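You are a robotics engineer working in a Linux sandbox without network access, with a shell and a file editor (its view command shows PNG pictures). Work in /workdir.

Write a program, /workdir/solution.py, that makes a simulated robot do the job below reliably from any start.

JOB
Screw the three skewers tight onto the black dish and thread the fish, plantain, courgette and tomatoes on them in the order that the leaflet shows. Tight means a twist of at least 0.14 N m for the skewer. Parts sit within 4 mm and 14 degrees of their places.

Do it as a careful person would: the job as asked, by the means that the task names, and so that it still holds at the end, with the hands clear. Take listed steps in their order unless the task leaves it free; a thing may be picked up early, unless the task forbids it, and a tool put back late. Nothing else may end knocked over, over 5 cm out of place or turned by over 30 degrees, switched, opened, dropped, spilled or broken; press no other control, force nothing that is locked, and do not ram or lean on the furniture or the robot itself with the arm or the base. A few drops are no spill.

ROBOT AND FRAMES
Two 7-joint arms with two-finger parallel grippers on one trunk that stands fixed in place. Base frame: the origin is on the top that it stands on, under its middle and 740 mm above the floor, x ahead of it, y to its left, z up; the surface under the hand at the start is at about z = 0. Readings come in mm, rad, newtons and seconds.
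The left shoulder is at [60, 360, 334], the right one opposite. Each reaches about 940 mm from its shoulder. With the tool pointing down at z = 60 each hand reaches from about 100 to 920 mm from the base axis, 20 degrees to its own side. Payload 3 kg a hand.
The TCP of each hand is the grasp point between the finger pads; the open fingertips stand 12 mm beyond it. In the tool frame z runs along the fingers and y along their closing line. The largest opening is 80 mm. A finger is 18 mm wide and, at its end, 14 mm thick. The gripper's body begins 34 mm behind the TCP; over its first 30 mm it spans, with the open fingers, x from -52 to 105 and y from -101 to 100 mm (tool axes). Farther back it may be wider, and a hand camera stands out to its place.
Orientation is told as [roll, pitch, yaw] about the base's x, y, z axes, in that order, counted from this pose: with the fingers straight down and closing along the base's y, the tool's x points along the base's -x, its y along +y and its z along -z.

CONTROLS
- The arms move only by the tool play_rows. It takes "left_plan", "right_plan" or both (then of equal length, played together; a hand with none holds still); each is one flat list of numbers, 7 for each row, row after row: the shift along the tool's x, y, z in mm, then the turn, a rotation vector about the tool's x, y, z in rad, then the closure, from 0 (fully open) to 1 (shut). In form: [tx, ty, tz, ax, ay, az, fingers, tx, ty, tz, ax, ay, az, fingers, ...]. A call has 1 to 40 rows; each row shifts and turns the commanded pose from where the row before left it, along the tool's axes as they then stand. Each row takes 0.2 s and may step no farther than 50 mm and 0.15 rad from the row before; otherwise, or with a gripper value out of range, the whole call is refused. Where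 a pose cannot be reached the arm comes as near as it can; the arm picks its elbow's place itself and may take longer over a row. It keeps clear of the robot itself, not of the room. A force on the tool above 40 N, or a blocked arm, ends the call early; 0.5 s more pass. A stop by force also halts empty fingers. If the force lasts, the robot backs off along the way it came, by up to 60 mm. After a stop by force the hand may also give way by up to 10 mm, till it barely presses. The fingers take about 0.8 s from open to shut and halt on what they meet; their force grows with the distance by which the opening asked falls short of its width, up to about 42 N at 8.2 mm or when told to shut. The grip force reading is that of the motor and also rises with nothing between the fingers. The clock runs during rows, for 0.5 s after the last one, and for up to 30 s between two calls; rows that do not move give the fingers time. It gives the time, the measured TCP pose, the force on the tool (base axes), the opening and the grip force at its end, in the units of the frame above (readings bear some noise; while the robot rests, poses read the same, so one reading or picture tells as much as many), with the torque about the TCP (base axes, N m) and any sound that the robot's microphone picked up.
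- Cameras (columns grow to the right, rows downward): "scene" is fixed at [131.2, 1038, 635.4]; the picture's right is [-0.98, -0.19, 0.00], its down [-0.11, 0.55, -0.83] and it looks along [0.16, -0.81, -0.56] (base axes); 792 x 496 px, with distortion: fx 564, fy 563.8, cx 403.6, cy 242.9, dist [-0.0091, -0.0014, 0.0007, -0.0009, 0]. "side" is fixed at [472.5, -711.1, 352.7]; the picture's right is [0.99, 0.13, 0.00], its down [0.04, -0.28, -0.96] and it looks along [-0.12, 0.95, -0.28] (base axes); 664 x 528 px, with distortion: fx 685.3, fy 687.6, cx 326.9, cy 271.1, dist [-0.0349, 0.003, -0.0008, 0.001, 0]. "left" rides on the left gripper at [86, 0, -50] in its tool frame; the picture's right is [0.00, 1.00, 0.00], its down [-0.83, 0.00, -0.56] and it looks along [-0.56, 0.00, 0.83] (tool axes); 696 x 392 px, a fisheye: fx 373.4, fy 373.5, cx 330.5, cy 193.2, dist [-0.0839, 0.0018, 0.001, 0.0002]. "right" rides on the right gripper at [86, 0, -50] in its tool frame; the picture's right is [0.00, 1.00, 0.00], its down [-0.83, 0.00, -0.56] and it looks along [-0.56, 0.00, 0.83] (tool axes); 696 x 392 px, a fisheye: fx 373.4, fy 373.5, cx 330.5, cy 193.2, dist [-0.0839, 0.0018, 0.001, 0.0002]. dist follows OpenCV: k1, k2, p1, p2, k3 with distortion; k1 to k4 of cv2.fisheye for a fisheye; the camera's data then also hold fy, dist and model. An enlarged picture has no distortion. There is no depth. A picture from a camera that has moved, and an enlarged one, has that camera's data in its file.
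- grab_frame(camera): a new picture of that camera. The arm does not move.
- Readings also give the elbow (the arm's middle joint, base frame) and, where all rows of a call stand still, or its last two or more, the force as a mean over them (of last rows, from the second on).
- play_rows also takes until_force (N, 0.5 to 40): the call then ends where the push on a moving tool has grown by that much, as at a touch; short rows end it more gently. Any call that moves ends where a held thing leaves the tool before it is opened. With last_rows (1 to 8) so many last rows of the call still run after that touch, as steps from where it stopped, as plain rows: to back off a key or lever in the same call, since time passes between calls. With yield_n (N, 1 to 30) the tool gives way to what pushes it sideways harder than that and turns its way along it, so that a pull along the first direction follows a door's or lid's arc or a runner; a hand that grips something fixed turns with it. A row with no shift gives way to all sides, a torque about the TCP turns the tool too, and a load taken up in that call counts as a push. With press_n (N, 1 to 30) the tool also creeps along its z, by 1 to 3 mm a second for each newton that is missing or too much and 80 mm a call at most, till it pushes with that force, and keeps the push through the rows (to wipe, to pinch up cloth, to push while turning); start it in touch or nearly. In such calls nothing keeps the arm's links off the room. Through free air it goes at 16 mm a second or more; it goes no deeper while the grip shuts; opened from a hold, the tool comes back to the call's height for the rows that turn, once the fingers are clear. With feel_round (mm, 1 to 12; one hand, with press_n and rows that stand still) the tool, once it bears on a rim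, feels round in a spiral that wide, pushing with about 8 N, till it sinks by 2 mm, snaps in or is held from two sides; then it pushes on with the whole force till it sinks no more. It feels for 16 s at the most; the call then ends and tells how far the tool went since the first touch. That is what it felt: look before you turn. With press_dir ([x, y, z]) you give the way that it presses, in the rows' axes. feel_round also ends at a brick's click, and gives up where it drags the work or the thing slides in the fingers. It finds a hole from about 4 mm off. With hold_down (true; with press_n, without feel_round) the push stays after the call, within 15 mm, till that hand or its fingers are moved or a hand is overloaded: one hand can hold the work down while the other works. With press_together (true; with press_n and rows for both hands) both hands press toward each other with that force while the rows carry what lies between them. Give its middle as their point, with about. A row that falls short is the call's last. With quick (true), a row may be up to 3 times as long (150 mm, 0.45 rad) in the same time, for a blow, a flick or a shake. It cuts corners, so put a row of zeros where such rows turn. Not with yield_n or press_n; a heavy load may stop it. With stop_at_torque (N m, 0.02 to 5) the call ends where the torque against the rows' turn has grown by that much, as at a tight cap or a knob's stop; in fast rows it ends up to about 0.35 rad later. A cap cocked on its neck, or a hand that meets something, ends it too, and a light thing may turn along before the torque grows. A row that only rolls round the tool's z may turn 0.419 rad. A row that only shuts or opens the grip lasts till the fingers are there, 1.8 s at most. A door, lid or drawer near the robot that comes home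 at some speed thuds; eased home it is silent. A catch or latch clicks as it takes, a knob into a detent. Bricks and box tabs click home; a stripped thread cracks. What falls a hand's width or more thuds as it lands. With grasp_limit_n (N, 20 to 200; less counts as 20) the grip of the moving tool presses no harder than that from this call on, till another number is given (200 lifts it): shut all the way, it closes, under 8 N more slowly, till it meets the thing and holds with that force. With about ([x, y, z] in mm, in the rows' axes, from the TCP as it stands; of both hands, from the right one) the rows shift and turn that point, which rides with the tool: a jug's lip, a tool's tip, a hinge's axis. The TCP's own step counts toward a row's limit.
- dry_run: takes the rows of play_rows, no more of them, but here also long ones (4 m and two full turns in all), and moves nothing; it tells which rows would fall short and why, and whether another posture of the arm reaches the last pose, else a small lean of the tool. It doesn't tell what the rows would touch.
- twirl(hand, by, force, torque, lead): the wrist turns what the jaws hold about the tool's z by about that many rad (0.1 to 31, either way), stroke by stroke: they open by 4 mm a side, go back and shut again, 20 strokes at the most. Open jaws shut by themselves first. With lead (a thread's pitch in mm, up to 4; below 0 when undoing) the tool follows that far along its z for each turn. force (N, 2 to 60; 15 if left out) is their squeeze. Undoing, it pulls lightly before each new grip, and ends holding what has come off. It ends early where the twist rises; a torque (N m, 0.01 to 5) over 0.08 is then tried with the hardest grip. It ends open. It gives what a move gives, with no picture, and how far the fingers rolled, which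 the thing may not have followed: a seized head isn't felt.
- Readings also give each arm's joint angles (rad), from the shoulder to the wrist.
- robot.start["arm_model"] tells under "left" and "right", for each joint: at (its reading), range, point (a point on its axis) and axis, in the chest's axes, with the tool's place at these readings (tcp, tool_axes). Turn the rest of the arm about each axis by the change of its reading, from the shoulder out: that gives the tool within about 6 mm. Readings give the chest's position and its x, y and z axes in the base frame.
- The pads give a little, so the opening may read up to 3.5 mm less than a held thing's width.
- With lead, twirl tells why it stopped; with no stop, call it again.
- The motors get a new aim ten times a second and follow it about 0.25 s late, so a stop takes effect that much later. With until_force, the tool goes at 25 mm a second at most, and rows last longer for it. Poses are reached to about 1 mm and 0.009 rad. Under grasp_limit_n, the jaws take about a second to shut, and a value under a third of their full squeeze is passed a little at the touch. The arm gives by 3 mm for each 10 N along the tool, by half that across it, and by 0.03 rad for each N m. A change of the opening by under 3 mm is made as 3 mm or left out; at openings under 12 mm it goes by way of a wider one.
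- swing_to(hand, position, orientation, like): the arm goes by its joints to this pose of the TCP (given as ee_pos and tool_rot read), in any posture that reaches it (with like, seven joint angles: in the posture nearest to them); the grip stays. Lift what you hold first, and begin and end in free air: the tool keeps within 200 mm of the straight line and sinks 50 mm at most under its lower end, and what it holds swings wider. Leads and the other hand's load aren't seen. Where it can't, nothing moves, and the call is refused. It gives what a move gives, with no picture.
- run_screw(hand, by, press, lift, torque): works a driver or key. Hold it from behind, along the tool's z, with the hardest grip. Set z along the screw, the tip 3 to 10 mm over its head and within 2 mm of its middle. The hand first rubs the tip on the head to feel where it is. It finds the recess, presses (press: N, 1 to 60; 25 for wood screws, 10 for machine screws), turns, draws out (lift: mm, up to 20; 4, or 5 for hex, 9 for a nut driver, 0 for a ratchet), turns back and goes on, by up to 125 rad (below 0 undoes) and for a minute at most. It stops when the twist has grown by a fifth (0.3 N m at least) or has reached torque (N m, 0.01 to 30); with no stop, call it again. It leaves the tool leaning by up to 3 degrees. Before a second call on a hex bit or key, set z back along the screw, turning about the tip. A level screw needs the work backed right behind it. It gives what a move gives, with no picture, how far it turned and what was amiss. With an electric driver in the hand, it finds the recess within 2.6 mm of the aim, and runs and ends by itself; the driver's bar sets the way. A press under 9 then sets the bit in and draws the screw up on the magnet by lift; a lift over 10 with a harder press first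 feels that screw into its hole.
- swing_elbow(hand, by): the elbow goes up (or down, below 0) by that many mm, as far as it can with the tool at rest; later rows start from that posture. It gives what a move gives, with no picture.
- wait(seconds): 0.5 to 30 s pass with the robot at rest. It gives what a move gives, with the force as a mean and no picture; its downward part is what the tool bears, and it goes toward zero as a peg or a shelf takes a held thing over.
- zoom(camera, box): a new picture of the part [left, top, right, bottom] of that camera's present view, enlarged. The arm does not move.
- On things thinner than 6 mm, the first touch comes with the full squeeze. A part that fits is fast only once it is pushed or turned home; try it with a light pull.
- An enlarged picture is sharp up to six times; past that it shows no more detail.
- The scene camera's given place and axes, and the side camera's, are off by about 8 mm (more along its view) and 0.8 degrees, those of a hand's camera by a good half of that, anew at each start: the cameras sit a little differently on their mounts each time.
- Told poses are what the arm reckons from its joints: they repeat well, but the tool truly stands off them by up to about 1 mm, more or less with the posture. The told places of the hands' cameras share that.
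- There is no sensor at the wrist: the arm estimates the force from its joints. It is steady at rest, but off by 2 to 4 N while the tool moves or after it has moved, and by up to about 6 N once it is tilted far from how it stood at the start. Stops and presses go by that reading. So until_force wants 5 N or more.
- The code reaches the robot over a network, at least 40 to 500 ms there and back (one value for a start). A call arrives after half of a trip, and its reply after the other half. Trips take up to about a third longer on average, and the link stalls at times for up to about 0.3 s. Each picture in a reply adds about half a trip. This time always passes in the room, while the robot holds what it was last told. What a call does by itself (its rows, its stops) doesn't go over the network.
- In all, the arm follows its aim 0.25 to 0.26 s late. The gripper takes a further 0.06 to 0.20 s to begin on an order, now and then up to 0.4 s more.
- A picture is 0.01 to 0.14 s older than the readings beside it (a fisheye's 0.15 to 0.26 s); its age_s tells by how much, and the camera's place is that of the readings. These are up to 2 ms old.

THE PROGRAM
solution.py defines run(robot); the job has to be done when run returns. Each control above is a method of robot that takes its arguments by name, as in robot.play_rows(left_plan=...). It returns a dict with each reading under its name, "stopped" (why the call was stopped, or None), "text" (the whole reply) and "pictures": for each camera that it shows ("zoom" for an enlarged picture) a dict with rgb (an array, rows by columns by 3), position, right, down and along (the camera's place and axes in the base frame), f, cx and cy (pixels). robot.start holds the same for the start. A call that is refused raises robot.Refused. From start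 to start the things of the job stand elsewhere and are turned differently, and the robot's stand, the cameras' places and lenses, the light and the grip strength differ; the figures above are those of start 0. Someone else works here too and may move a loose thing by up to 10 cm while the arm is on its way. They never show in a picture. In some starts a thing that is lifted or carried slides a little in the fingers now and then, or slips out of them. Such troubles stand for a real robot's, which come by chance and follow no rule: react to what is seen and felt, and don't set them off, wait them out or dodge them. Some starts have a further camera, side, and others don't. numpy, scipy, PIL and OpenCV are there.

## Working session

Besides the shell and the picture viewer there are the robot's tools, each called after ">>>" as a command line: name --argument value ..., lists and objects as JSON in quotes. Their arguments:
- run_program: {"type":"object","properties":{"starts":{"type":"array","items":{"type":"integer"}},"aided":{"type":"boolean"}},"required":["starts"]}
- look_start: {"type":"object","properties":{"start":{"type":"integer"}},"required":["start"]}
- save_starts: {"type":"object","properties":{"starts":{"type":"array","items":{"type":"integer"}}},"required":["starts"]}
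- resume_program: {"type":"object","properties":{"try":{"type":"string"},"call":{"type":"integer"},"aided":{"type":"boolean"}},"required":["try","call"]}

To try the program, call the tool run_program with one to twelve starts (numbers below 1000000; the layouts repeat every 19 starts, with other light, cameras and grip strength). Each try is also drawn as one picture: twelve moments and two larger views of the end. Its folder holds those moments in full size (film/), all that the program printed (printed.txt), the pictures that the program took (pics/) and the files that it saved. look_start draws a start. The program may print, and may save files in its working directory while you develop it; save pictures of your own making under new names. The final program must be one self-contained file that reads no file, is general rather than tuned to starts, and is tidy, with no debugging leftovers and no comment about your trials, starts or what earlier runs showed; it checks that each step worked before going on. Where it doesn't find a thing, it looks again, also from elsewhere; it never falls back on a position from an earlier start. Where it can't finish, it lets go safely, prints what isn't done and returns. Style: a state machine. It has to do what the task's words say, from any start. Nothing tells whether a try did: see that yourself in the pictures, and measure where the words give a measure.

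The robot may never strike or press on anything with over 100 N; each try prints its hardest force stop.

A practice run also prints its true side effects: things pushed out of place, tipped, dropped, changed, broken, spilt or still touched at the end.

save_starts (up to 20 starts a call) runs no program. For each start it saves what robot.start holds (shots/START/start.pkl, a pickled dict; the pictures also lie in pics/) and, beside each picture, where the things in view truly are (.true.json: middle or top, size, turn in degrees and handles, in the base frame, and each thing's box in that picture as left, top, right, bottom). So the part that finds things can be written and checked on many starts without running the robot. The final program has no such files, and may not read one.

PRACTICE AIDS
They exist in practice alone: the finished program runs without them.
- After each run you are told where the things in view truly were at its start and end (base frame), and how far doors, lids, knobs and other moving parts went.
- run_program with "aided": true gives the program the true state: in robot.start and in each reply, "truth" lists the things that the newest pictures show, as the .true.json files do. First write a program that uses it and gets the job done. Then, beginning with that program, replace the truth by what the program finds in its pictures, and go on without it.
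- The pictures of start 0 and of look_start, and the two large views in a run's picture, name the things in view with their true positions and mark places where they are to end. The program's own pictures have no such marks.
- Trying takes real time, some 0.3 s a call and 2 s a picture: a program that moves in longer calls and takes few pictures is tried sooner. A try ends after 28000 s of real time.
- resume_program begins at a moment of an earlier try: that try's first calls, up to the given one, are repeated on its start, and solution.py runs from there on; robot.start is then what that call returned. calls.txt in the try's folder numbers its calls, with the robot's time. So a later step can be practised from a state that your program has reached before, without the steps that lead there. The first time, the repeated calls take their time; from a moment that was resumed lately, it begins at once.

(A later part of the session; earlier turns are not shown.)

View /workdir/runs/096_start218/film.png

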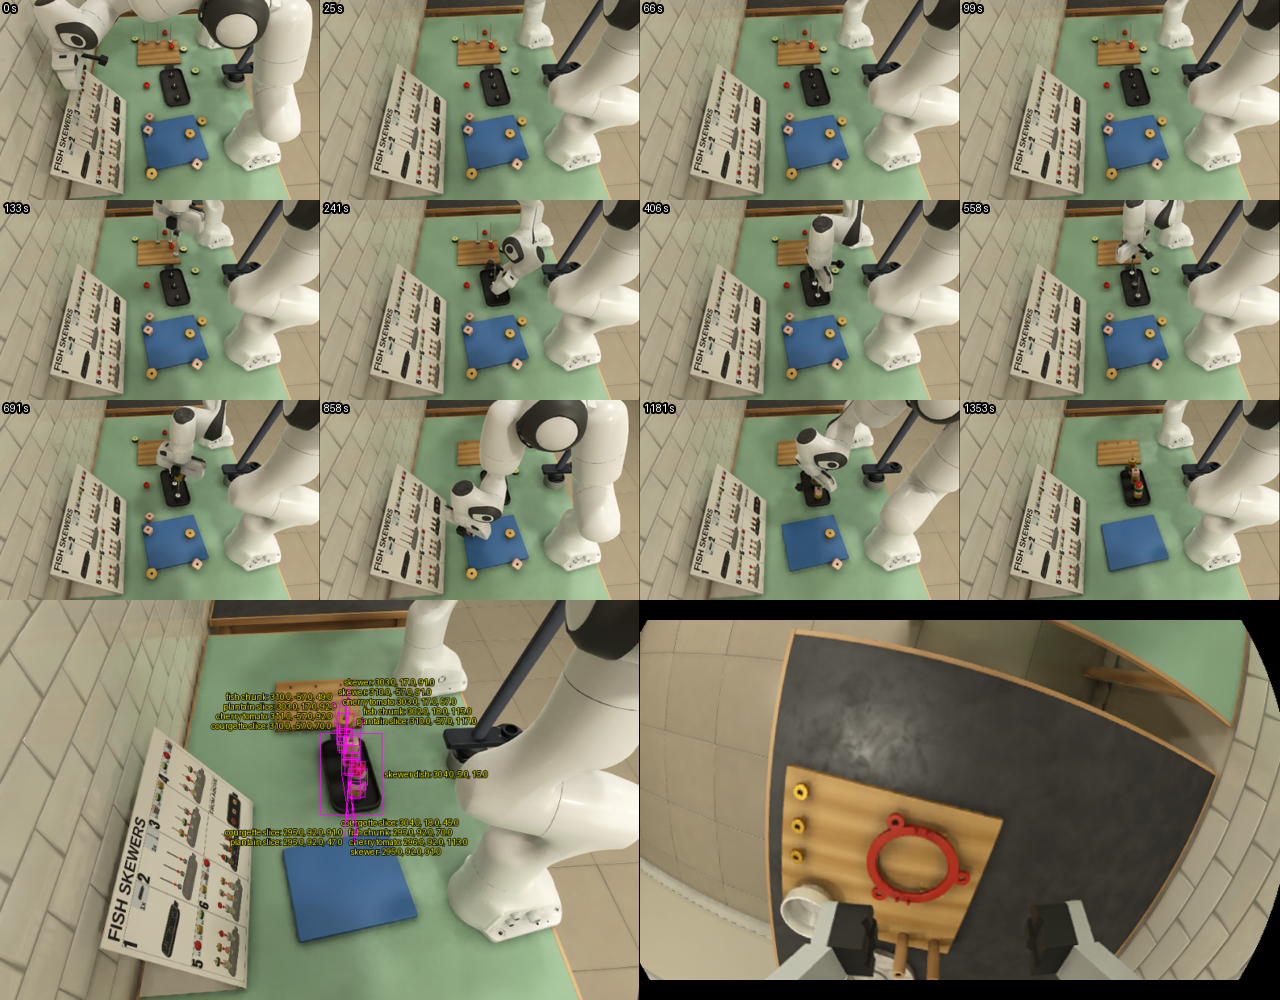

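>>> run_program --starts '[202,203,204,205,206,207,208]'

```text
start 202: the program ran to its end; ended at 1831 s after 1297 calls; force stops 0; side effects: none; picture: runs/097_start202/film.png
truly, at the start (base frame, mm): skewer dish middle [287.0, -2.0, 15.0], turned -77.0 degrees; plantain slice middle [470.0, 111.0, 11.0], turned -82.0 degrees; fish chunk middle [328.0, 293.0, 25.0], turned -65.0 degrees; courgette slice middle [345.0, -426.0, 9.0], turned 96.0 degrees; cherry tomato middle [507.0, -357.0, 14.0], turned 25.0 degrees; courgette slice middle [189.0, -308.0, 9.0], turned 97.0 degrees; cherry tomato middle [337.0, -252.0, 26.0], turned -37.0 degrees; plantain slice middle [416.0, 415.0, 18.0], turned 122.0 degrees; fish chunk middle [270.0, 436.0, 13.0], turned 173.0 degrees; fish chunk middle [336.0, 390.0, 25.0], turned 1.0 degrees; courgette slice middle [489.0, -281.0, 21.0], turned -142.0 degrees; cherry tomato middle [485.0, 13.0, 14.0], turned -54.0 degrees; plantain slice middle [498.0, -68.0, 11.0], turned -45.0 degrees; skewer middle [295.0, -342.0, 85.0], turned -91.0 degrees; skewer middle [370.0, -343.0, 85.0], turned -91.0 degrees; skewer middle [445.0, -343.0, 85.0], turned -91.0 degrees
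truly, at the end (base frame, mm): skewer dish middle [288.0, 0.0, 15.0], turned -77.0 degrees; plantain slice middle [302.0, -61.0, 117.0], turned -78.0 degrees; fish chunk middle [268.0, 84.0, 70.0], turned -77.0 degrees; courgette slice middle [303.0, -62.0, 70.0], turned 140.0 degrees; cherry tomato middle [302.0, -61.0, 92.0], turned 80.0 degrees; courgette slice middle [269.0, 86.0, 91.0], turned -87.0 degrees; cherry tomato middle [729.0, 252.0, 15.0], turned -14.0 degrees; plantain slice middle [286.0, 11.0, 92.0], turned -153.0 degrees; fish chunk middle [286.0, 11.0, 115.0], turned -77.0 degrees; fish chunk middle [303.0, -62.0, 49.0], turned -84.0 degrees; courgette slice middle [285.0, 12.0, 45.0], turned -67.0 degrees; cherry tomato middle [285.0, 11.0, 67.0], turned -72.0 degrees; plantain slice middle [269.0, 84.0, 47.0], turned -3.0 degrees; skewer middle [302.0, -61.0, 91.0], turned -93.0 degrees; skewer middle [269.0, 85.0, 91.0], turned 87.0 degrees; skewer middle [286.0, 12.0, 91.0], turned -66.0 degrees
pick: stopped in row 4 (right hand): the held thing left the tool; the commanded pose is now the measured one
inspect: the plantain is not on its post
pick: the fingers did not get the tomato
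locate: the tomato is not where it was
align: the fish has slipped out of the fingers
inspect: the fish is not on its post
choose: no loose tomato is to be seen
inspect: the tomato is not on its post
choose: no loose tomato is to be seen
inspect: the tomato is not on its post
choose: no loose tomato is to be seen
inspect: the tomato is not on its post
choose: no loose tomato is to be seen
inspect: the tomato is not on its post
choose: no loose tomato is to be seen
inspect: the tomato is not on its post
choose: no loose tomato is to be seen
inspect: the tomato is not on its post
choose: no loose tomato is to be seen
inspect: the tomato is not on its post
choose: no loose tomato is to be seen
inspect: the tomato is not on its post
Not done: skewer 1 lacks tomato.

start 203: the program ran to its end; ended at 1325 s after 875 calls; force stops 0; side effects: none; picture: runs/097_start203/film.png
truly, at the start (base frame, mm): skewer dish middle [335.0, 188.0, 15.0], turned -90.0 degrees; plantain slice middle [222.0, 345.0, 11.0], turned -75.0 degrees; fish chunk middle [225.0, 266.0, 13.0], turned 64.0 degrees; courgette slice middle [371.0, -35.0, 21.0], turned 136.0 degrees; cherry tomato middle [524.0, 79.0, 14.0], turned 117.0 degrees; courgette slice middle [361.0, -207.0, 9.0], turned 90.0 degrees; cherry tomato middle [190.0, -21.0, 14.0], turned -114.0 degrees; plantain slice middle [187.0, 417.0, 11.0], turned 112.0 degrees; fish chunk middle [422.0, 353.0, 18.0], turned -168.0 degrees; fish chunk middle [494.0, 502.0, 19.0], turned 7.0 degrees; courgette slice middle [448.0, 285.0, 9.0], turned 139.0 degrees; cherry tomato middle [185.0, -165.0, 14.0], turned 172.0 degrees; plantain slice middle [203.0, 567.0, 11.0], turned 116.0 degrees; skewer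 middle [280.0, -145.0, 85.0], turned -90.0 degrees; skewer middle [355.0, -145.0, 85.0], turned -90.0 degrees; skewer middle [430.0, -145.0, 85.0], turned -90.0 degrees
truly, at the end (base frame, mm): skewer dish middle [337.0, 184.0, 15.0], turned -90.0 degrees; plantain slice middle [337.0, 195.0, 92.0], turned -14.0 degrees; fish chunk middle [337.0, 196.0, 115.0], turned -90.0 degrees; courgette slice middle [336.0, 195.0, 45.0], turned 165.0 degrees; cherry tomato middle [336.0, 195.0, 67.0], turned 121.0 degrees; courgette slice middle [337.0, 271.0, 91.0], turned 61.0 degrees; cherry tomato middle [336.0, 121.0, 92.0], turned -86.0 degrees; plantain slice middle [336.0, 121.0, 117.0], turned -18.0 degrees; fish chunk middle [337.0, 271.0, 70.0], turned -96.0 degrees; fish chunk middle [337.0, 121.0, 49.0], turned -92.0 degrees; courgette slice middle [337.0, 121.0, 70.0], turned 125.0 degrees; cherry tomato middle [337.0, 270.0, 113.0], turned 69.0 degrees; plantain slice middle [337.0, 271.0, 47.0], turned 126.0 degrees; skewer middle [337.0, 271.0, 91.0], turned 57.0 degrees; skewer middle [337.0, 196.0, 91.0], turned -63.0 degrees; skewer middle [337.0, 121.0, 91.0], turned -77.0 degrees

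start 204: the program ran to its end; ended at 1750 s after 999 calls; force stops 0; side effects: none; picture: runs/097_start204/film.png
truly, at the start (base frame, mm): skewer dish middle [308.0, -52.0, 15.0], turned -73.0 degrees; plantain slice middle [189.0, 312.0, 11.0], turned 77.0 degrees; fish chunk middle [405.0, 272.0, 25.0], turned 7.0 degrees; courgette slice middle [191.0, -244.0, 9.0], turned 18.0 degrees; cherry tomato middle [353.0, -474.0, 14.0], turned 34.0 degrees; courgette slice middle [192.0, -427.0, 9.0], turned -162.0 degrees; cherry tomato middle [442.0, -6.0, 14.0], turned -52.0 degrees; plantain slice middle [496.0, 224.0, 16.0], turned -91.0 degrees; fish chunk middle [185.0, 137.0, 13.0], turned 109.0 degrees; fish chunk middle [328.0, 358.0, 13.0], turned -37.0 degrees; courgette slice middle [526.0, -19.0, 9.0], turned 120.0 degrees; cherry tomato middle [511.0, -343.0, 14.0], turned 69.0 degrees; plantain slice middle [338.0, 189.0, 23.0], turned 134.0 degrees; skewer middle [280.0, -395.0, 85.0], turned -90.0 degrees; skewer middle [355.0, -395.0, 85.0], turned -90.0 degrees; skewer middle [430.0, -395.0, 85.0], turned -90.0 degrees
truly, at the end (base frame, mm): skewer dish middle [308.0, -49.0, 15.0], turned -74.0 degrees; plantain slice middle [304.0, -36.0, 92.0], turned 67.0 degrees; fish chunk middle [326.0, -109.0, 49.0], turned -83.0 degrees; courgette slice middle [326.0, -110.0, 70.0], turned 107.0 degrees; cherry tomato middle [284.0, 35.0, 113.0], turned 153.0 degrees; courgette slice middle [285.0, 35.0, 91.0], turned 54.0 degrees; cherry tomato middle [305.0, -36.0, 67.0], turned -63.0 degrees; plantain slice middle [284.0, 34.0, 47.0], turned -153.0 degrees; fish chunk middle [285.0, 35.0, 70.0], turned -76.0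 degrees; fish chunk middle [305.0, -36.0, 115.0], turned -80.0 degrees; courgette slice middle [305.0, -37.0, 45.0], turned 129.0 degrees; cherry tomato middle [325.0, -109.0, 92.0], turned 113.0 degrees; plantain slice middle [326.0, -109.0, 117.0], turned 140.0 degrees; skewer middle [326.0, -109.0, 91.0], turned -92.0 degrees; skewer middle [284.0, 35.0, 91.0], turned -28.0 degrees; skewer middle [305.0, -37.0, 91.0], turned -32.0 degrees
pick: stopped in row 5 (right hand): the held thing left the tool; the commanded pose is now the measured one
inspect: the plantain is not on its post
pick: stopped in row 4 (right hand): the held thing left the tool; the commanded pose is now the measured one
inspect: the plantain is not on its post

start 205: the program ran to its end; ended at 1531 s after 919 calls; force stops 0; side effects: none; picture: runs/097_start205/film.png
truly, at the start (base frame, mm): skewer dish middle [335.0, 88.0, 15.0], turned -90.0 degrees; plantain slice middle [202.0, 454.0, 11.0], turned -113.0 degrees; fish chunk middle [493.0, 295.0, 18.0], turned -176.0 degrees; courgette slice middle [441.0, 162.0, 9.0], turned -154.0 degrees; cherry tomato middle [472.0, 35.0, 14.0], turned -145.0 degrees; courgette slice middle [307.0, -146.0, 21.0], turned 166.0 degrees; cherry tomato middle [206.0, 35.0, 14.0], turned -80.0 degrees; plantain slice middle [212.0, 157.0, 11.0], turned -127.0 degrees; fish chunk middle [236.0, 348.0, 25.0], turned 33.0 degrees; fish chunk middle [313.0, 331.0, 25.0], turned -26.0 degrees; courgette slice middle [178.0, -232.0, 9.0], turned -117.0 degrees; cherry tomato middle [194.0, -35.0, 14.0], turned 32.0 degrees; plantain slice middle [318.0, 394.0, 23.0], turned 177.0 degrees; skewer middle [305.0, -262.0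, 85.0], turned -101.0 degrees; skewer middle [378.0, -277.0, 85.0], turned -101.0 degrees; skewer middle [452.0, -292.0, 85.0], turned -101.0 degrees
truly, at the end (base frame, mm): skewer dish middle [335.0, 91.0, 15.0], turned -90.0 degrees; plantain slice middle [334.0, 28.0, 117.0], turned 55.0 degrees; fish chunk middle [335.0, 29.0, 49.0], turned -93.0 degrees; courgette slice middle [336.0, 103.0, 45.0], turned -124.0 degrees; cherry tomato middle [335.0, 103.0, 67.0], turned 98.0 degrees; courgette slice middle [335.0, 27.0, 70.0], turned 177.0 degrees; cherry tomato middle [336.0, 28.0, 92.0], turned -72.0 degrees; plantain slice middle [335.0, 178.0, 47.0], turned 54.0 degrees; fish chunk middle [335.0, 103.0, 115.0], turned -81.0 degrees; fish chunk middle [335.0, 178.0, 70.0], turned -90.0 degrees; courgette slice middle [335.0, 178.0, 91.0], turned -167.0 degrees; cherry tomato middle [336.0, 178.0, 113.0], turned 63.0 degrees; plantain slice middle [336.0, 103.0, 92.0], turned 124.0 degrees; skewer middle [335.0, 28.0, 91.0], turned -178.0 degrees; skewer middle [335.0, 178.0, 91.0], turned -56.0 degrees; skewer middle [335.0, 103.0, 91.0], turned -58.0 degrees

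start 206: the program ran to its end; ended at 1589 s after 911 calls; force stops 0; side effects: none; picture: runs/097_start206/film.png
truly, at the start (base frame, mm): skewer dish middle [377.0, 2.0, 15.0], turned -88.0 degrees; plantain slice middle [329.0, 234.0, 23.0], turned 174.0 degrees; fish chunk middle [481.0, 71.0, 13.0], turned 177.0 degrees; courgette slice middle [516.0, -331.0, 9.0], turned 167.0 degrees; cherry tomato middle [207.0, -205.0, 14.0], turned 111.0 degrees; courgette slice middle [463.0, -433.0, 9.0], turned -108.0 degrees; cherry tomato middle [500.0, -184.0, 14.0], turned -174.0 degrees; plantain slice middle [181.0, 88.0, 11.0], turned -6.0 degrees; fish chunk middle [223.0, 169.0, 25.0], turned 141.0 degrees; fish chunk middle [451.0, 186.0, 13.0], turned -119.0 degrees; courgette slice middle [443.0, -174.0, 21.0], turned -4.0 degrees; cherry tomato middle [352.0, -200.0, 26.0], turned 17.0 degrees; plantain slice middle [439.0, 252.0, 18.0], turned 62.0 degrees; skewer middle [280.0, -345.0, 85.0], turned -90.0 degrees; skewer middle [355.0, -345.0, 85.0], turned -90.0 degrees; skewer middle [430.0, -345.0, 85.0], turned -90.0 degrees
truly, at the end (base frame, mm): skewer dish middle [375.0, 0.0, 15.0], turned -89.0 degrees; plantain slice middle [376.0, -63.0, 117.0], turned 127.0 degrees; fish chunk middle [376.0, -62.0, 49.0], turned -95.0 degrees; courgette slice middle [373.0, 87.0, 91.0], turned -134.0 degrees; cherry tomato middle [373.0, 86.0, 113.0], turned 114.0 degrees; courgette slice middle [377.0, -63.0, 70.0], turned -26.0 degrees; cherry tomato middle [375.0, 12.0, 67.0], turned -148.0 degrees; plantain slice middle [373.0, 86.0, 47.0], turned 128.0 degrees; fish chunk middle [373.0, 87.0, 70.0], turned -83.0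 degrees; fish chunk middle [374.0, 13.0, 115.0], turned -90.0 degrees; courgette slice middle [374.0, 13.0, 45.0], turned 44.0 degrees; cherry tomato middle [377.0, -62.0, 92.0], turned 23.0 degrees; plantain slice middle [375.0, 11.0, 92.0], turned -163.0 degrees; skewer middle [377.0, -63.0, 91.0], turned -148.0 degrees; skewer middle [373.0, 87.0, 91.0], turned 75.0 degrees; skewer middle [375.0, 12.0, 91.0], turned -76.0 degrees

start 207: the program ran to its end; ended at 2306 s after 1244 calls; force stops 0; side effects: none; picture: runs/097_start207/film.png
truly, at the start (base frame, mm): skewer dish middle [335.0, -212.0, 15.0], turned -90.0 degrees; plantain slice middle [161.0, 11.0, 23.0], turned -147.0 degrees; fish chunk middle [126.0, 170.0, 25.0], turned 149.0 degrees; courgette slice middle [473.0, -622.0, 9.0], turned 63.0 degrees; cherry tomato middle [177.0, -204.0, 14.0], turned 134.0 degrees; courgette slice middle [400.0, -631.0, 9.0], turned 146.0 degrees; cherry tomato middle [238.0, -244.0, 14.0], turned 176.0 degrees; plantain slice middle [378.0, 96.0, 18.0], turned -88.0 degrees; fish chunk middle [443.0, -97.0, 13.0], turned -110.0 degrees; fish chunk middle [260.0, 223.0, 19.0], turned 152.0 degrees; courgette slice middle [154.0, -569.0, 16.0], turned 99.0 degrees; cherry tomato middle [516.0, -206.0, 14.0], turned -72.0 degrees; plantain slice middle [439.0, -169.0, 11.0], turned -64.0 degrees; skewer middle [213.0, -538.0, 85.0], turned -89.0 degrees; skewer middle [288.0, -537.0, 85.0], turned -89.0 degrees; skewer middle [363.0, -537.0, 85.0], turned -89.0 degrees
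truly, at the end (base frame, mm): 
thread: the fish has slipped out of the fingers
inspect: the fish is not on its post
make_room: there is no way to the fish
make_room: there is no way to the fish
make_room: there is no way to the fish
make_room: there is no way to the fish
make_room: there is no way to the fish
make_room: there is no way to the fish
make_room: there is no way to the fish
make_room: there is no way to the fish
make_room: there is no way to the fish
make_room: there is no way to the fish
make_room: there is no way to the fish
make_room: there is no way to the fish
make_room: there is no way to the fish
make_room: there is no way to the fish
make_room: there is no way to the fish
make_room: there is no way to the fish
locate: the fish is not where it was
locate: the fish is not where it was
locate: the fish is not where it was
make_room: there is no way to the fish
make_room: there is no way to the fish
locate: the fish is not where it was
Not done: skewer 2 lacks fish.

start 208: the program ran to its end; ended at 1506 s after 974 calls; force stops 0; side effects: none; picture: runs/097_start208/film.png
truly, at the start (base frame, mm): skewer dish middle [325.0, 82.0, 15.0], turned 2.0 degrees; plantain slice middle [251.0, 294.0, 18.0], turned -81.0 degrees; fish chunk middle [194.0, 347.0, 13.0], turned -104.0 degrees; courgette slice middle [193.0, -63.0, 9.0], turned -37.0 degrees; cherry tomato middle [198.0, -207.0, 14.0], turned 11.0 degrees; courgette slice middle [354.0, -37.0, 21.0], turned 127.0 degrees; cherry tomato middle [592.0, -169.0, 14.0], turned -63.0 degrees; plantain slice middle [306.0, 218.0, 11.0], turned 145.0 degrees; fish chunk middle [268.0, 437.0, 25.0], turned 110.0 degrees; fish chunk middle [493.0, 287.0, 17.0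], turned -3.0 degrees; courgette slice middle [413.0, -333.0, 9.0], turned 1.0 degrees; cherry tomato middle [508.0, -306.0, 14.0], turned 58.0 degrees; plantain slice middle [336.0, 501.0, 23.0], turned 102.0 degrees; skewer middle [341.0, -212.0, 85.0], turned -89.0 degrees; skewer middle [416.0, -210.0, 85.0], turned -89.0 degrees; skewer middle [491.0, -209.0, 85.0], turned -89.0 degrees
truly, at the end (base frame, mm): skewer dish middle [328.0, 82.0, 15.0], turned 1.0 degrees; plantain slice middle [390.0, 83.0, 117.0], turned -144.0 degrees; fish chunk middle [315.0, 82.0, 115.0], turned 0.0 degrees; courgette slice middle [391.0, 84.0, 70.0], turned -4.0 degrees; cherry tomato middle [316.0, 82.0, 67.0], turned -35.0 degrees; courgette slice middle [240.0, 82.0, 91.0], turned 130.0 degrees; cherry tomato middle [241.0, 81.0, 113.0], turned -19.0 degrees; plantain slice middle [241.0, 81.0, 47.0], turned 71.0 degrees; fish chunk middle [390.0, 83.0, 49.0], turned 7.0 degrees; fish chunk middle [241.0, 82.0, 70.0], turned -177.0 degrees; courgette slice middle [316.0, 82.0, 45.0], turned 52.0 degrees; cherry tomato middle [390.0, 84.0, 92.0], turned 104.0 degrees; plantain slice middle [316.0, 82.0, 92.0], turned 71.0 degrees; skewer middle [390.0, 83.0, 91.0], turned -75.0 degrees; skewer middle [315.0, 82.0, 91.0], turned -59.0 degrees; skewer middle [240.0, 81.0, 91.0], turned -42.0 degrees
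locate: there is no place to look from
```

View /workdir/runs/097_start202/film.png

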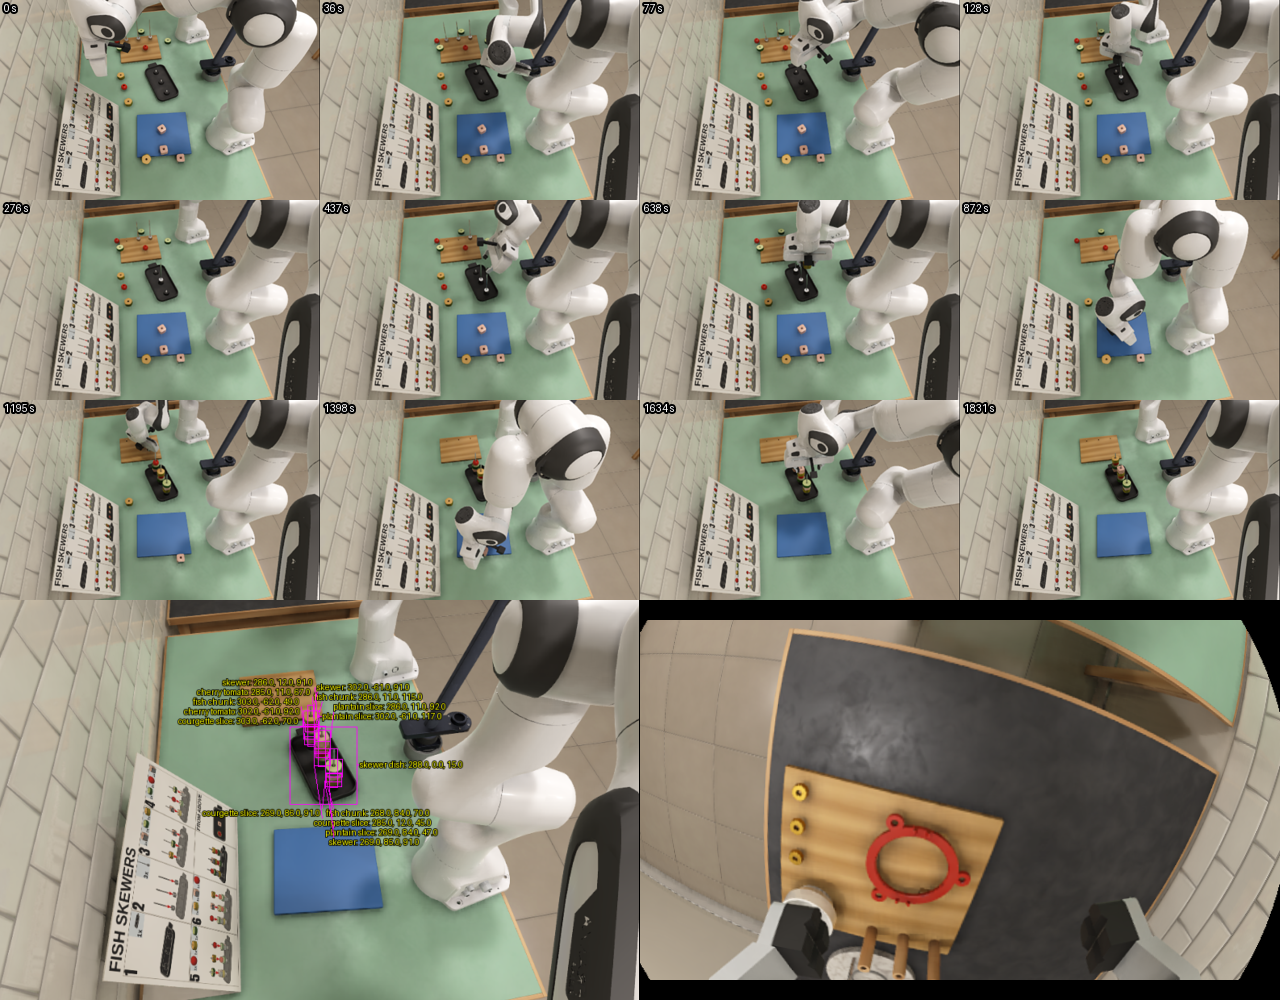

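View /workdir/runs/097_start207/film.png

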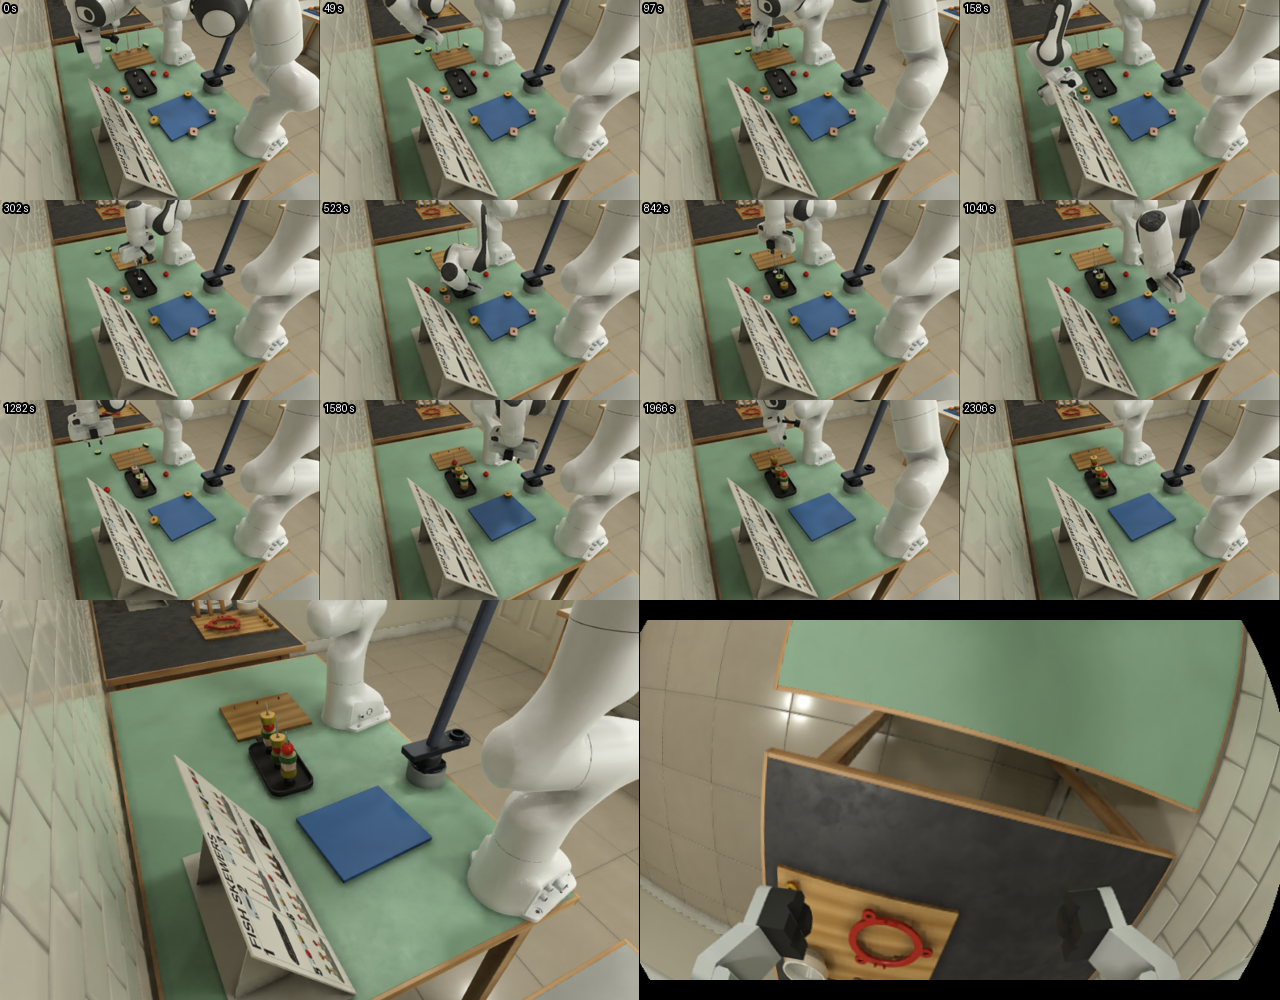

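```bash
cd /workdir; wc -l src/*.py; cat tmp/cp.py; cat src/dev.py; ls runs/097_start202/pics | wc -l; ls runs/097_start207/pics | wc -l
```

```text
    88 src/a_base.py
    42 src/c_colour.py
   113 src/c_view.py
   257 src/d_things.py
   130 src/dev.py
   185 src/e_arm.py
   400 src/f_scene.py
   309 src/g_plan.py
   717 src/h_job.py
  2241 total
# cp.py cols w RUN a b [zoom|frame] : pictures of a clean run by call number
import sys,glob,os,cv2; sys.path.insert(0,'/workdir/tmp')
from zm import sheet
def pics(run):
    r='/workdir/runs/'+run
    calls=[(int(l.split()[0]),l.split()[3]) for l in open(r+'/calls.txt') if l.split()[3] in('grab_frame','zoom')]
    fs=sorted([f for f in glob.glob(r+'/pics/*.png') if not os.path.basename(f).startswith('000_')],key=lambda f:int(os.path.basename(f).split('_')[0]))
    assert len(fs)==len(calls),(len(fs),len(calls))
    return [(n,c,f) for (n,c),f in zip(calls,fs)]
if __name__=='__main__':
    cols,w,run,a,b,*k=sys.argv[1:]
    P=[p for p in pics(run) if int(a)<=p[0]<=int(b) and (not k or (p[1]=='zoom')==(k[0]=='zoom'))]
    sheet([cv2.imread(f)[...,::-1] for _,_,f in P],int(cols),int(w),'/workdir/tmp/a.png',['#%d %s'%(n,os.path.basename(f)) for n,_,f in P])
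# ---- development hooks
import pickle,time as _t,os,glob,sys as _sys
RESUME=None
np.set_printoptions(suppress=True,precision=2,linewidth=200)
D=dict(time=0,truth=[],shots=[],state='',n=0,job=None)
def _kind(n): return {k.name:k for k in (*KINDS,SKEWER)}[n]
class _P(pickle.Pickler):
    def persistent_id(s,o):
        if isinstance(o,Kind): return ('kind',o.name)
        if isinstance(o,Proxy): return ('robot',)
        if isinstance(o,type) and o.__name__ in('Job','Arm','Scene','Dish','WoodenBoard','BlueBoard','Post','Thing','Descent','Kinematics'): return ('class',o.__name__)
        if isinstance(o,dict) and 'pictures' in o: return ('reading',{k:v for k,v in o.items() if k not in('pictures','truth')})
class _U(pickle.Unpickler):
    def persistent_load(s,p): return _kind(p[1]) if p[0]=='kind' else D['robot'] if p[0]=='robot' else globals()[p[1]] if p[0]=='class' else p[1]
_L=open('log.txt','a')
_print=print
def print(*a,**k): _print(*a,file=_L,flush=True); _print(*a) if not str(a[0]).startswith(('  ','==')) else None
def log(*a): print('  ',*a)
class Proxy:
    def __init__(s,r): s.r=r; s.start=r.start; s.Refused=r.Refused
    def __getattr__(s,n):
        def f(**k):
            D['n']+=1
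            try: r=getattr(s.r,n)(**k)
            except s.Refused as e: log('REFUSED',n,str(e)[:80],np.round(k.get('position',0))); raise
            D['time']=r.get('time',D['time'])
            if r.get('pictures'):
                T=r.get('truth') or []; D['truth']=T['things'] if isinstance(T,dict) else T
            h=k.get('hand') or ('left' if 'left_plan' in k else 'right')
            extra=[l for l in r['text'].split('\n') if not l.startswith(('left','right','chest','time','stopped','head','hardest','stops so'))] if n in('twirl','play_rows','swing_to','wait') else []
            if n=='swing_to' and not r.get('stopped') and np.abs(np.array(r[h+'_joint angles'])-k['like']).max()>0.2: log('POSTURE',np.array(r[h+'_joint angles']),np.array(k['like']))
            if n=='dry_run':
                if 'every row is in reach' not in r['text']: log('DRY',r['text'][:300])
                return r
            if r.get('stopped') or any(extra) or any(x in k for x in('until_force','stop_at_torque','grasp_limit_n','press_n')) and len(k.get(h+'_plan',[]))!=14:
                log('#%d'%D['n'],n,{a:b for a,b in k.items() if a in('until_force','stop_at_torque','grasp_limit_n','press_n')},r[h+'_ee_pos'],'F',r[h+'_force'],'Tz',r[h+'_ft_torque'][2],'op',r[h+'_opening'],r[h+'_gripper_force'],(r['stopped'] or '')[:110].replace('the force on the tool changed by as much as was asked; the commanded pose now lies on the row','TOUCH'),' | '.join(extra)[:300])
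            return r
        return f
def truth_of(kind,c):
    T=[t for t in D['truth'] if kind.name in t['name'] and t['size'][0]<60]
    if not T: return ''
    def cen(t): return np.array(t['centre'],float)-([0,0,54] if kind is SKEWER else 0)
    t=min(T,key=lambda t:np.linalg.norm(cen(t)-c)); return 'err %s tilt %s yaw %s'%((c-cen(t)).round(1),t['tilt'],t['yaw'])
def _pose(A): return 'tilt %.0f yaw %.0f'%(np.degrees(np.arccos(min(1,A[2,2]))),np.degrees(np.arctan2(A[1,0],A[0,0])))
_adj=adjusted
def adjusted(g,c,A,*a,**k):
    r=_adj(g,c,A,*a,**k); who=_sys._getframe(1).f_code.co_name
    if who not in('fit_piece','<listcomp>','slide'): log(who,g[0].kind.name,r[0].round(1),'d',(r[0]-c).round(1),_pose(r[1]),'q %.2f'%r[2],'||',truth_of(g[0].kind,r[0]))
    return r
_fp=fit_piece
def fit_piece(g):
    r=_fp(g); log('fit',len(g),r[0].round(1),_pose(r[1]),'q %.2f'%r[2],'||',truth_of(g[0].kind,r[0])); return r
_fl=fit_tilted
def fit_tilted(v,n):
    r=_fl(v,n); log('lying',r[0].round(1),r[1][:,2].round(2),'q %.2f'%r[2],'||',truth_of(SKEWER,r[0]+54*r[1][:,2]-54*UP)); return r
_rf=Dish.refitted
def _refitted(s,*a):
    d,q=_rf(s,*a); log('dish',d.numbers.round(3),'d',(d.numbers-s.numbers).round(2),'q %.2f'%q); return d,q
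Dish.refitted=_refitted
_cal=Job.calibrate
def _calibrate(s,arm,v):
    _cal(s,arm,v); log('calibrated',arm.side,arm.mount[:3],np.degrees(arm.mount[3:]),'swell %.2f'%arm.swell,s.scene.dish.numbers,[(t['centre'],t['yaw']) for t in D['truth'] if 'dish' in t['name']])
Job.calibrate=_calibrate
_beg=Job.begin
def _begin(s,d):
    r=_beg(s,d)
    if r: d=s.descent; log('descent',d.arm.side,d.p.round(),'yaw %.0f lean %.0f roll %.0f'%(np.degrees(np.arctan2(-d.R[0,1],d.R[1,1])),np.degrees(np.arcsin(d.R[2,0])),np.degrees(np.arcsin(d.R[2,1]))),d.held and (d.held.centre.round(1),d.held.axes[:,2].round(2)))
    else: log('no descent')
    return r
Job.begin=_begin
_view=Arm.view
def _v(s,pic):
    v=_view(s,pic); j=D['job']; q={k:x for k,x in pic.items() if k!='rgb'}; q['png']=cv2.imencode('.png',pic['rgb'])[1]
    D['shots'].append(dict(state=D['state'],n=D['n'],hand=s.side,pic=q,p=s.pose()[0],R=s.pose()[1],mount=s.mount,T=s.table,swell=s.swell,opening=float(s.read('opening')),truth=D['truth'],kind=j.thing and j.thing.kind.name,
        thing=j.thing and (j.thing.centre,j.thing.axes),held=j.held and (j.held.centre,j.held.axes),dish=j.scene.dish and j.scene.dish.numbers,post=j.post and (j.post.index,j.post.threaded)))
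    return v
Arm.view=_v
_ease=Arm.ease_shut
def _e(s,*a):
    n=D['n']; _ease(s,*a); log('eased',D['n']-n,'%.1f'%a[0],'%.2f'%(80-80*s.closure),s.read('opening'),s.read('gripper_force'))
Arm.ease_shut=_e
_slide=Job.slide
def _s(s):
    r=_slide(s); c=s.held_pose()[0]; log('slide %.1f'%r,'grip',s.arm.read('opening'),s.arm.read('gripper_force'),truth_of(s.held.kind,c)); return r
Job.slide=_s
_feel=Arm.feel
def _f(s,p,R,step=3,**k):
    r=_feel(s,p,R,step,**k); j=D['job']
    if D['state']=='thread' and j.held and 'until_force' in k: log('depth %.1f'%(TIP-j.mouth()[2]),'off',(j.mouth()-j.scene.dish.stud(j.post.index,0))[:2].round(1),'STOP' if r else '')
    return r
Arm.feel=_f
_ask=askew
def askew(v,k,c,A):
    r=_ask(v,k,c,A); log('askew %.0f'%np.degrees(r),'dish %.0f'%np.degrees(np.arctan2(A[1,0],A[0,0])),truth_of(k,c)); return r
_sk=skin_showing
def skin_showing(v,c,A):
    r=_sk(v,c,A)
    if D['state']=='inspect': log('skin %.3f'%r,'facing %.2f'%(-A[:,1]@unit(v.eye-c+17*A[:,1])),_pose(A))
    return r
_kn=knurl
def knurl(v,c):
    k=_kn(v,c); log('knurl','%.2f'%np.cos(k-D.get('k',k)).mean(),[t['yaw'] for t in D['truth'] if np.linalg.norm(np.array(t['centre'][:2])-c[:2])<6 and t['centre'][2]>50]); D['k']=k; return k
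def peek(s,tag):
    if not D['truth']: return
    D['robot'].grab_frame(camera='scene'); log('TRUTH',tag,[(t['centre'],t['yaw'],t['tilt']) for t in D['truth'] if np.linalg.norm(np.array(t['centre'][:2])-s.scene.dish.stud(s.post.index,0)[:2])<25])
_tw=Arm.twirl
def _twirl(s,a):
    r=_tw(s,a); peek(D['job'],'twirl'); return r
Arm.twirl=_twirl
def _wrap(name):
    f=getattr(Job,name)
    def g(s):
        D['state']=name
        with open('st_%04d_%s.pkl'%(D['n'],name),'wb') as o: _P(o).dump(s)
        print('== #%d t=%.0f cpu=%.0f %s %s %s'%(D['n'],D['time'],_t.process_time(),name,s.arm.side,(s.thing.kind.name,s.thing.centre.round(),s.post and s.post.index) if s.thing else ''),flush=True)
        r=f(s)
        if name in('tighten','inspect'): peek(s,name)
        if name=='survey': log([(t.kind.name[:4],*t.centre[:2].round().astype(int).tolist()) for t in s.scene.loose])
        return r
    g.__name__=name; setattr(Job,name,g)
for _n in [n for n in 'start survey choose locate pick miss make_room carry align set_down seat screw tighten thread inspect straighten recover finish report push_down raise_skewer review'.split() if hasattr(Job,n)]: _wrap(_n)
def run(robot):
    D['robot']=robot=Proxy(robot)
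    try:
        if RESUME:
            job=_U(open(RESUME,'rb')).load(); n,state=os.path.basename(RESUME)[3:-4].split('_',1); D['n']=int(n)
        else: job,state=Job(robot),'start'
        if RESUME: _sys.path.insert(0,'/workdir/tmp'); __import__('up').upgrade(job)
        D['job']=job; job.run(getattr(job,state))
    finally: pickle.dump(D['shots'],open('shots.pkl','wb'))
728
718
```

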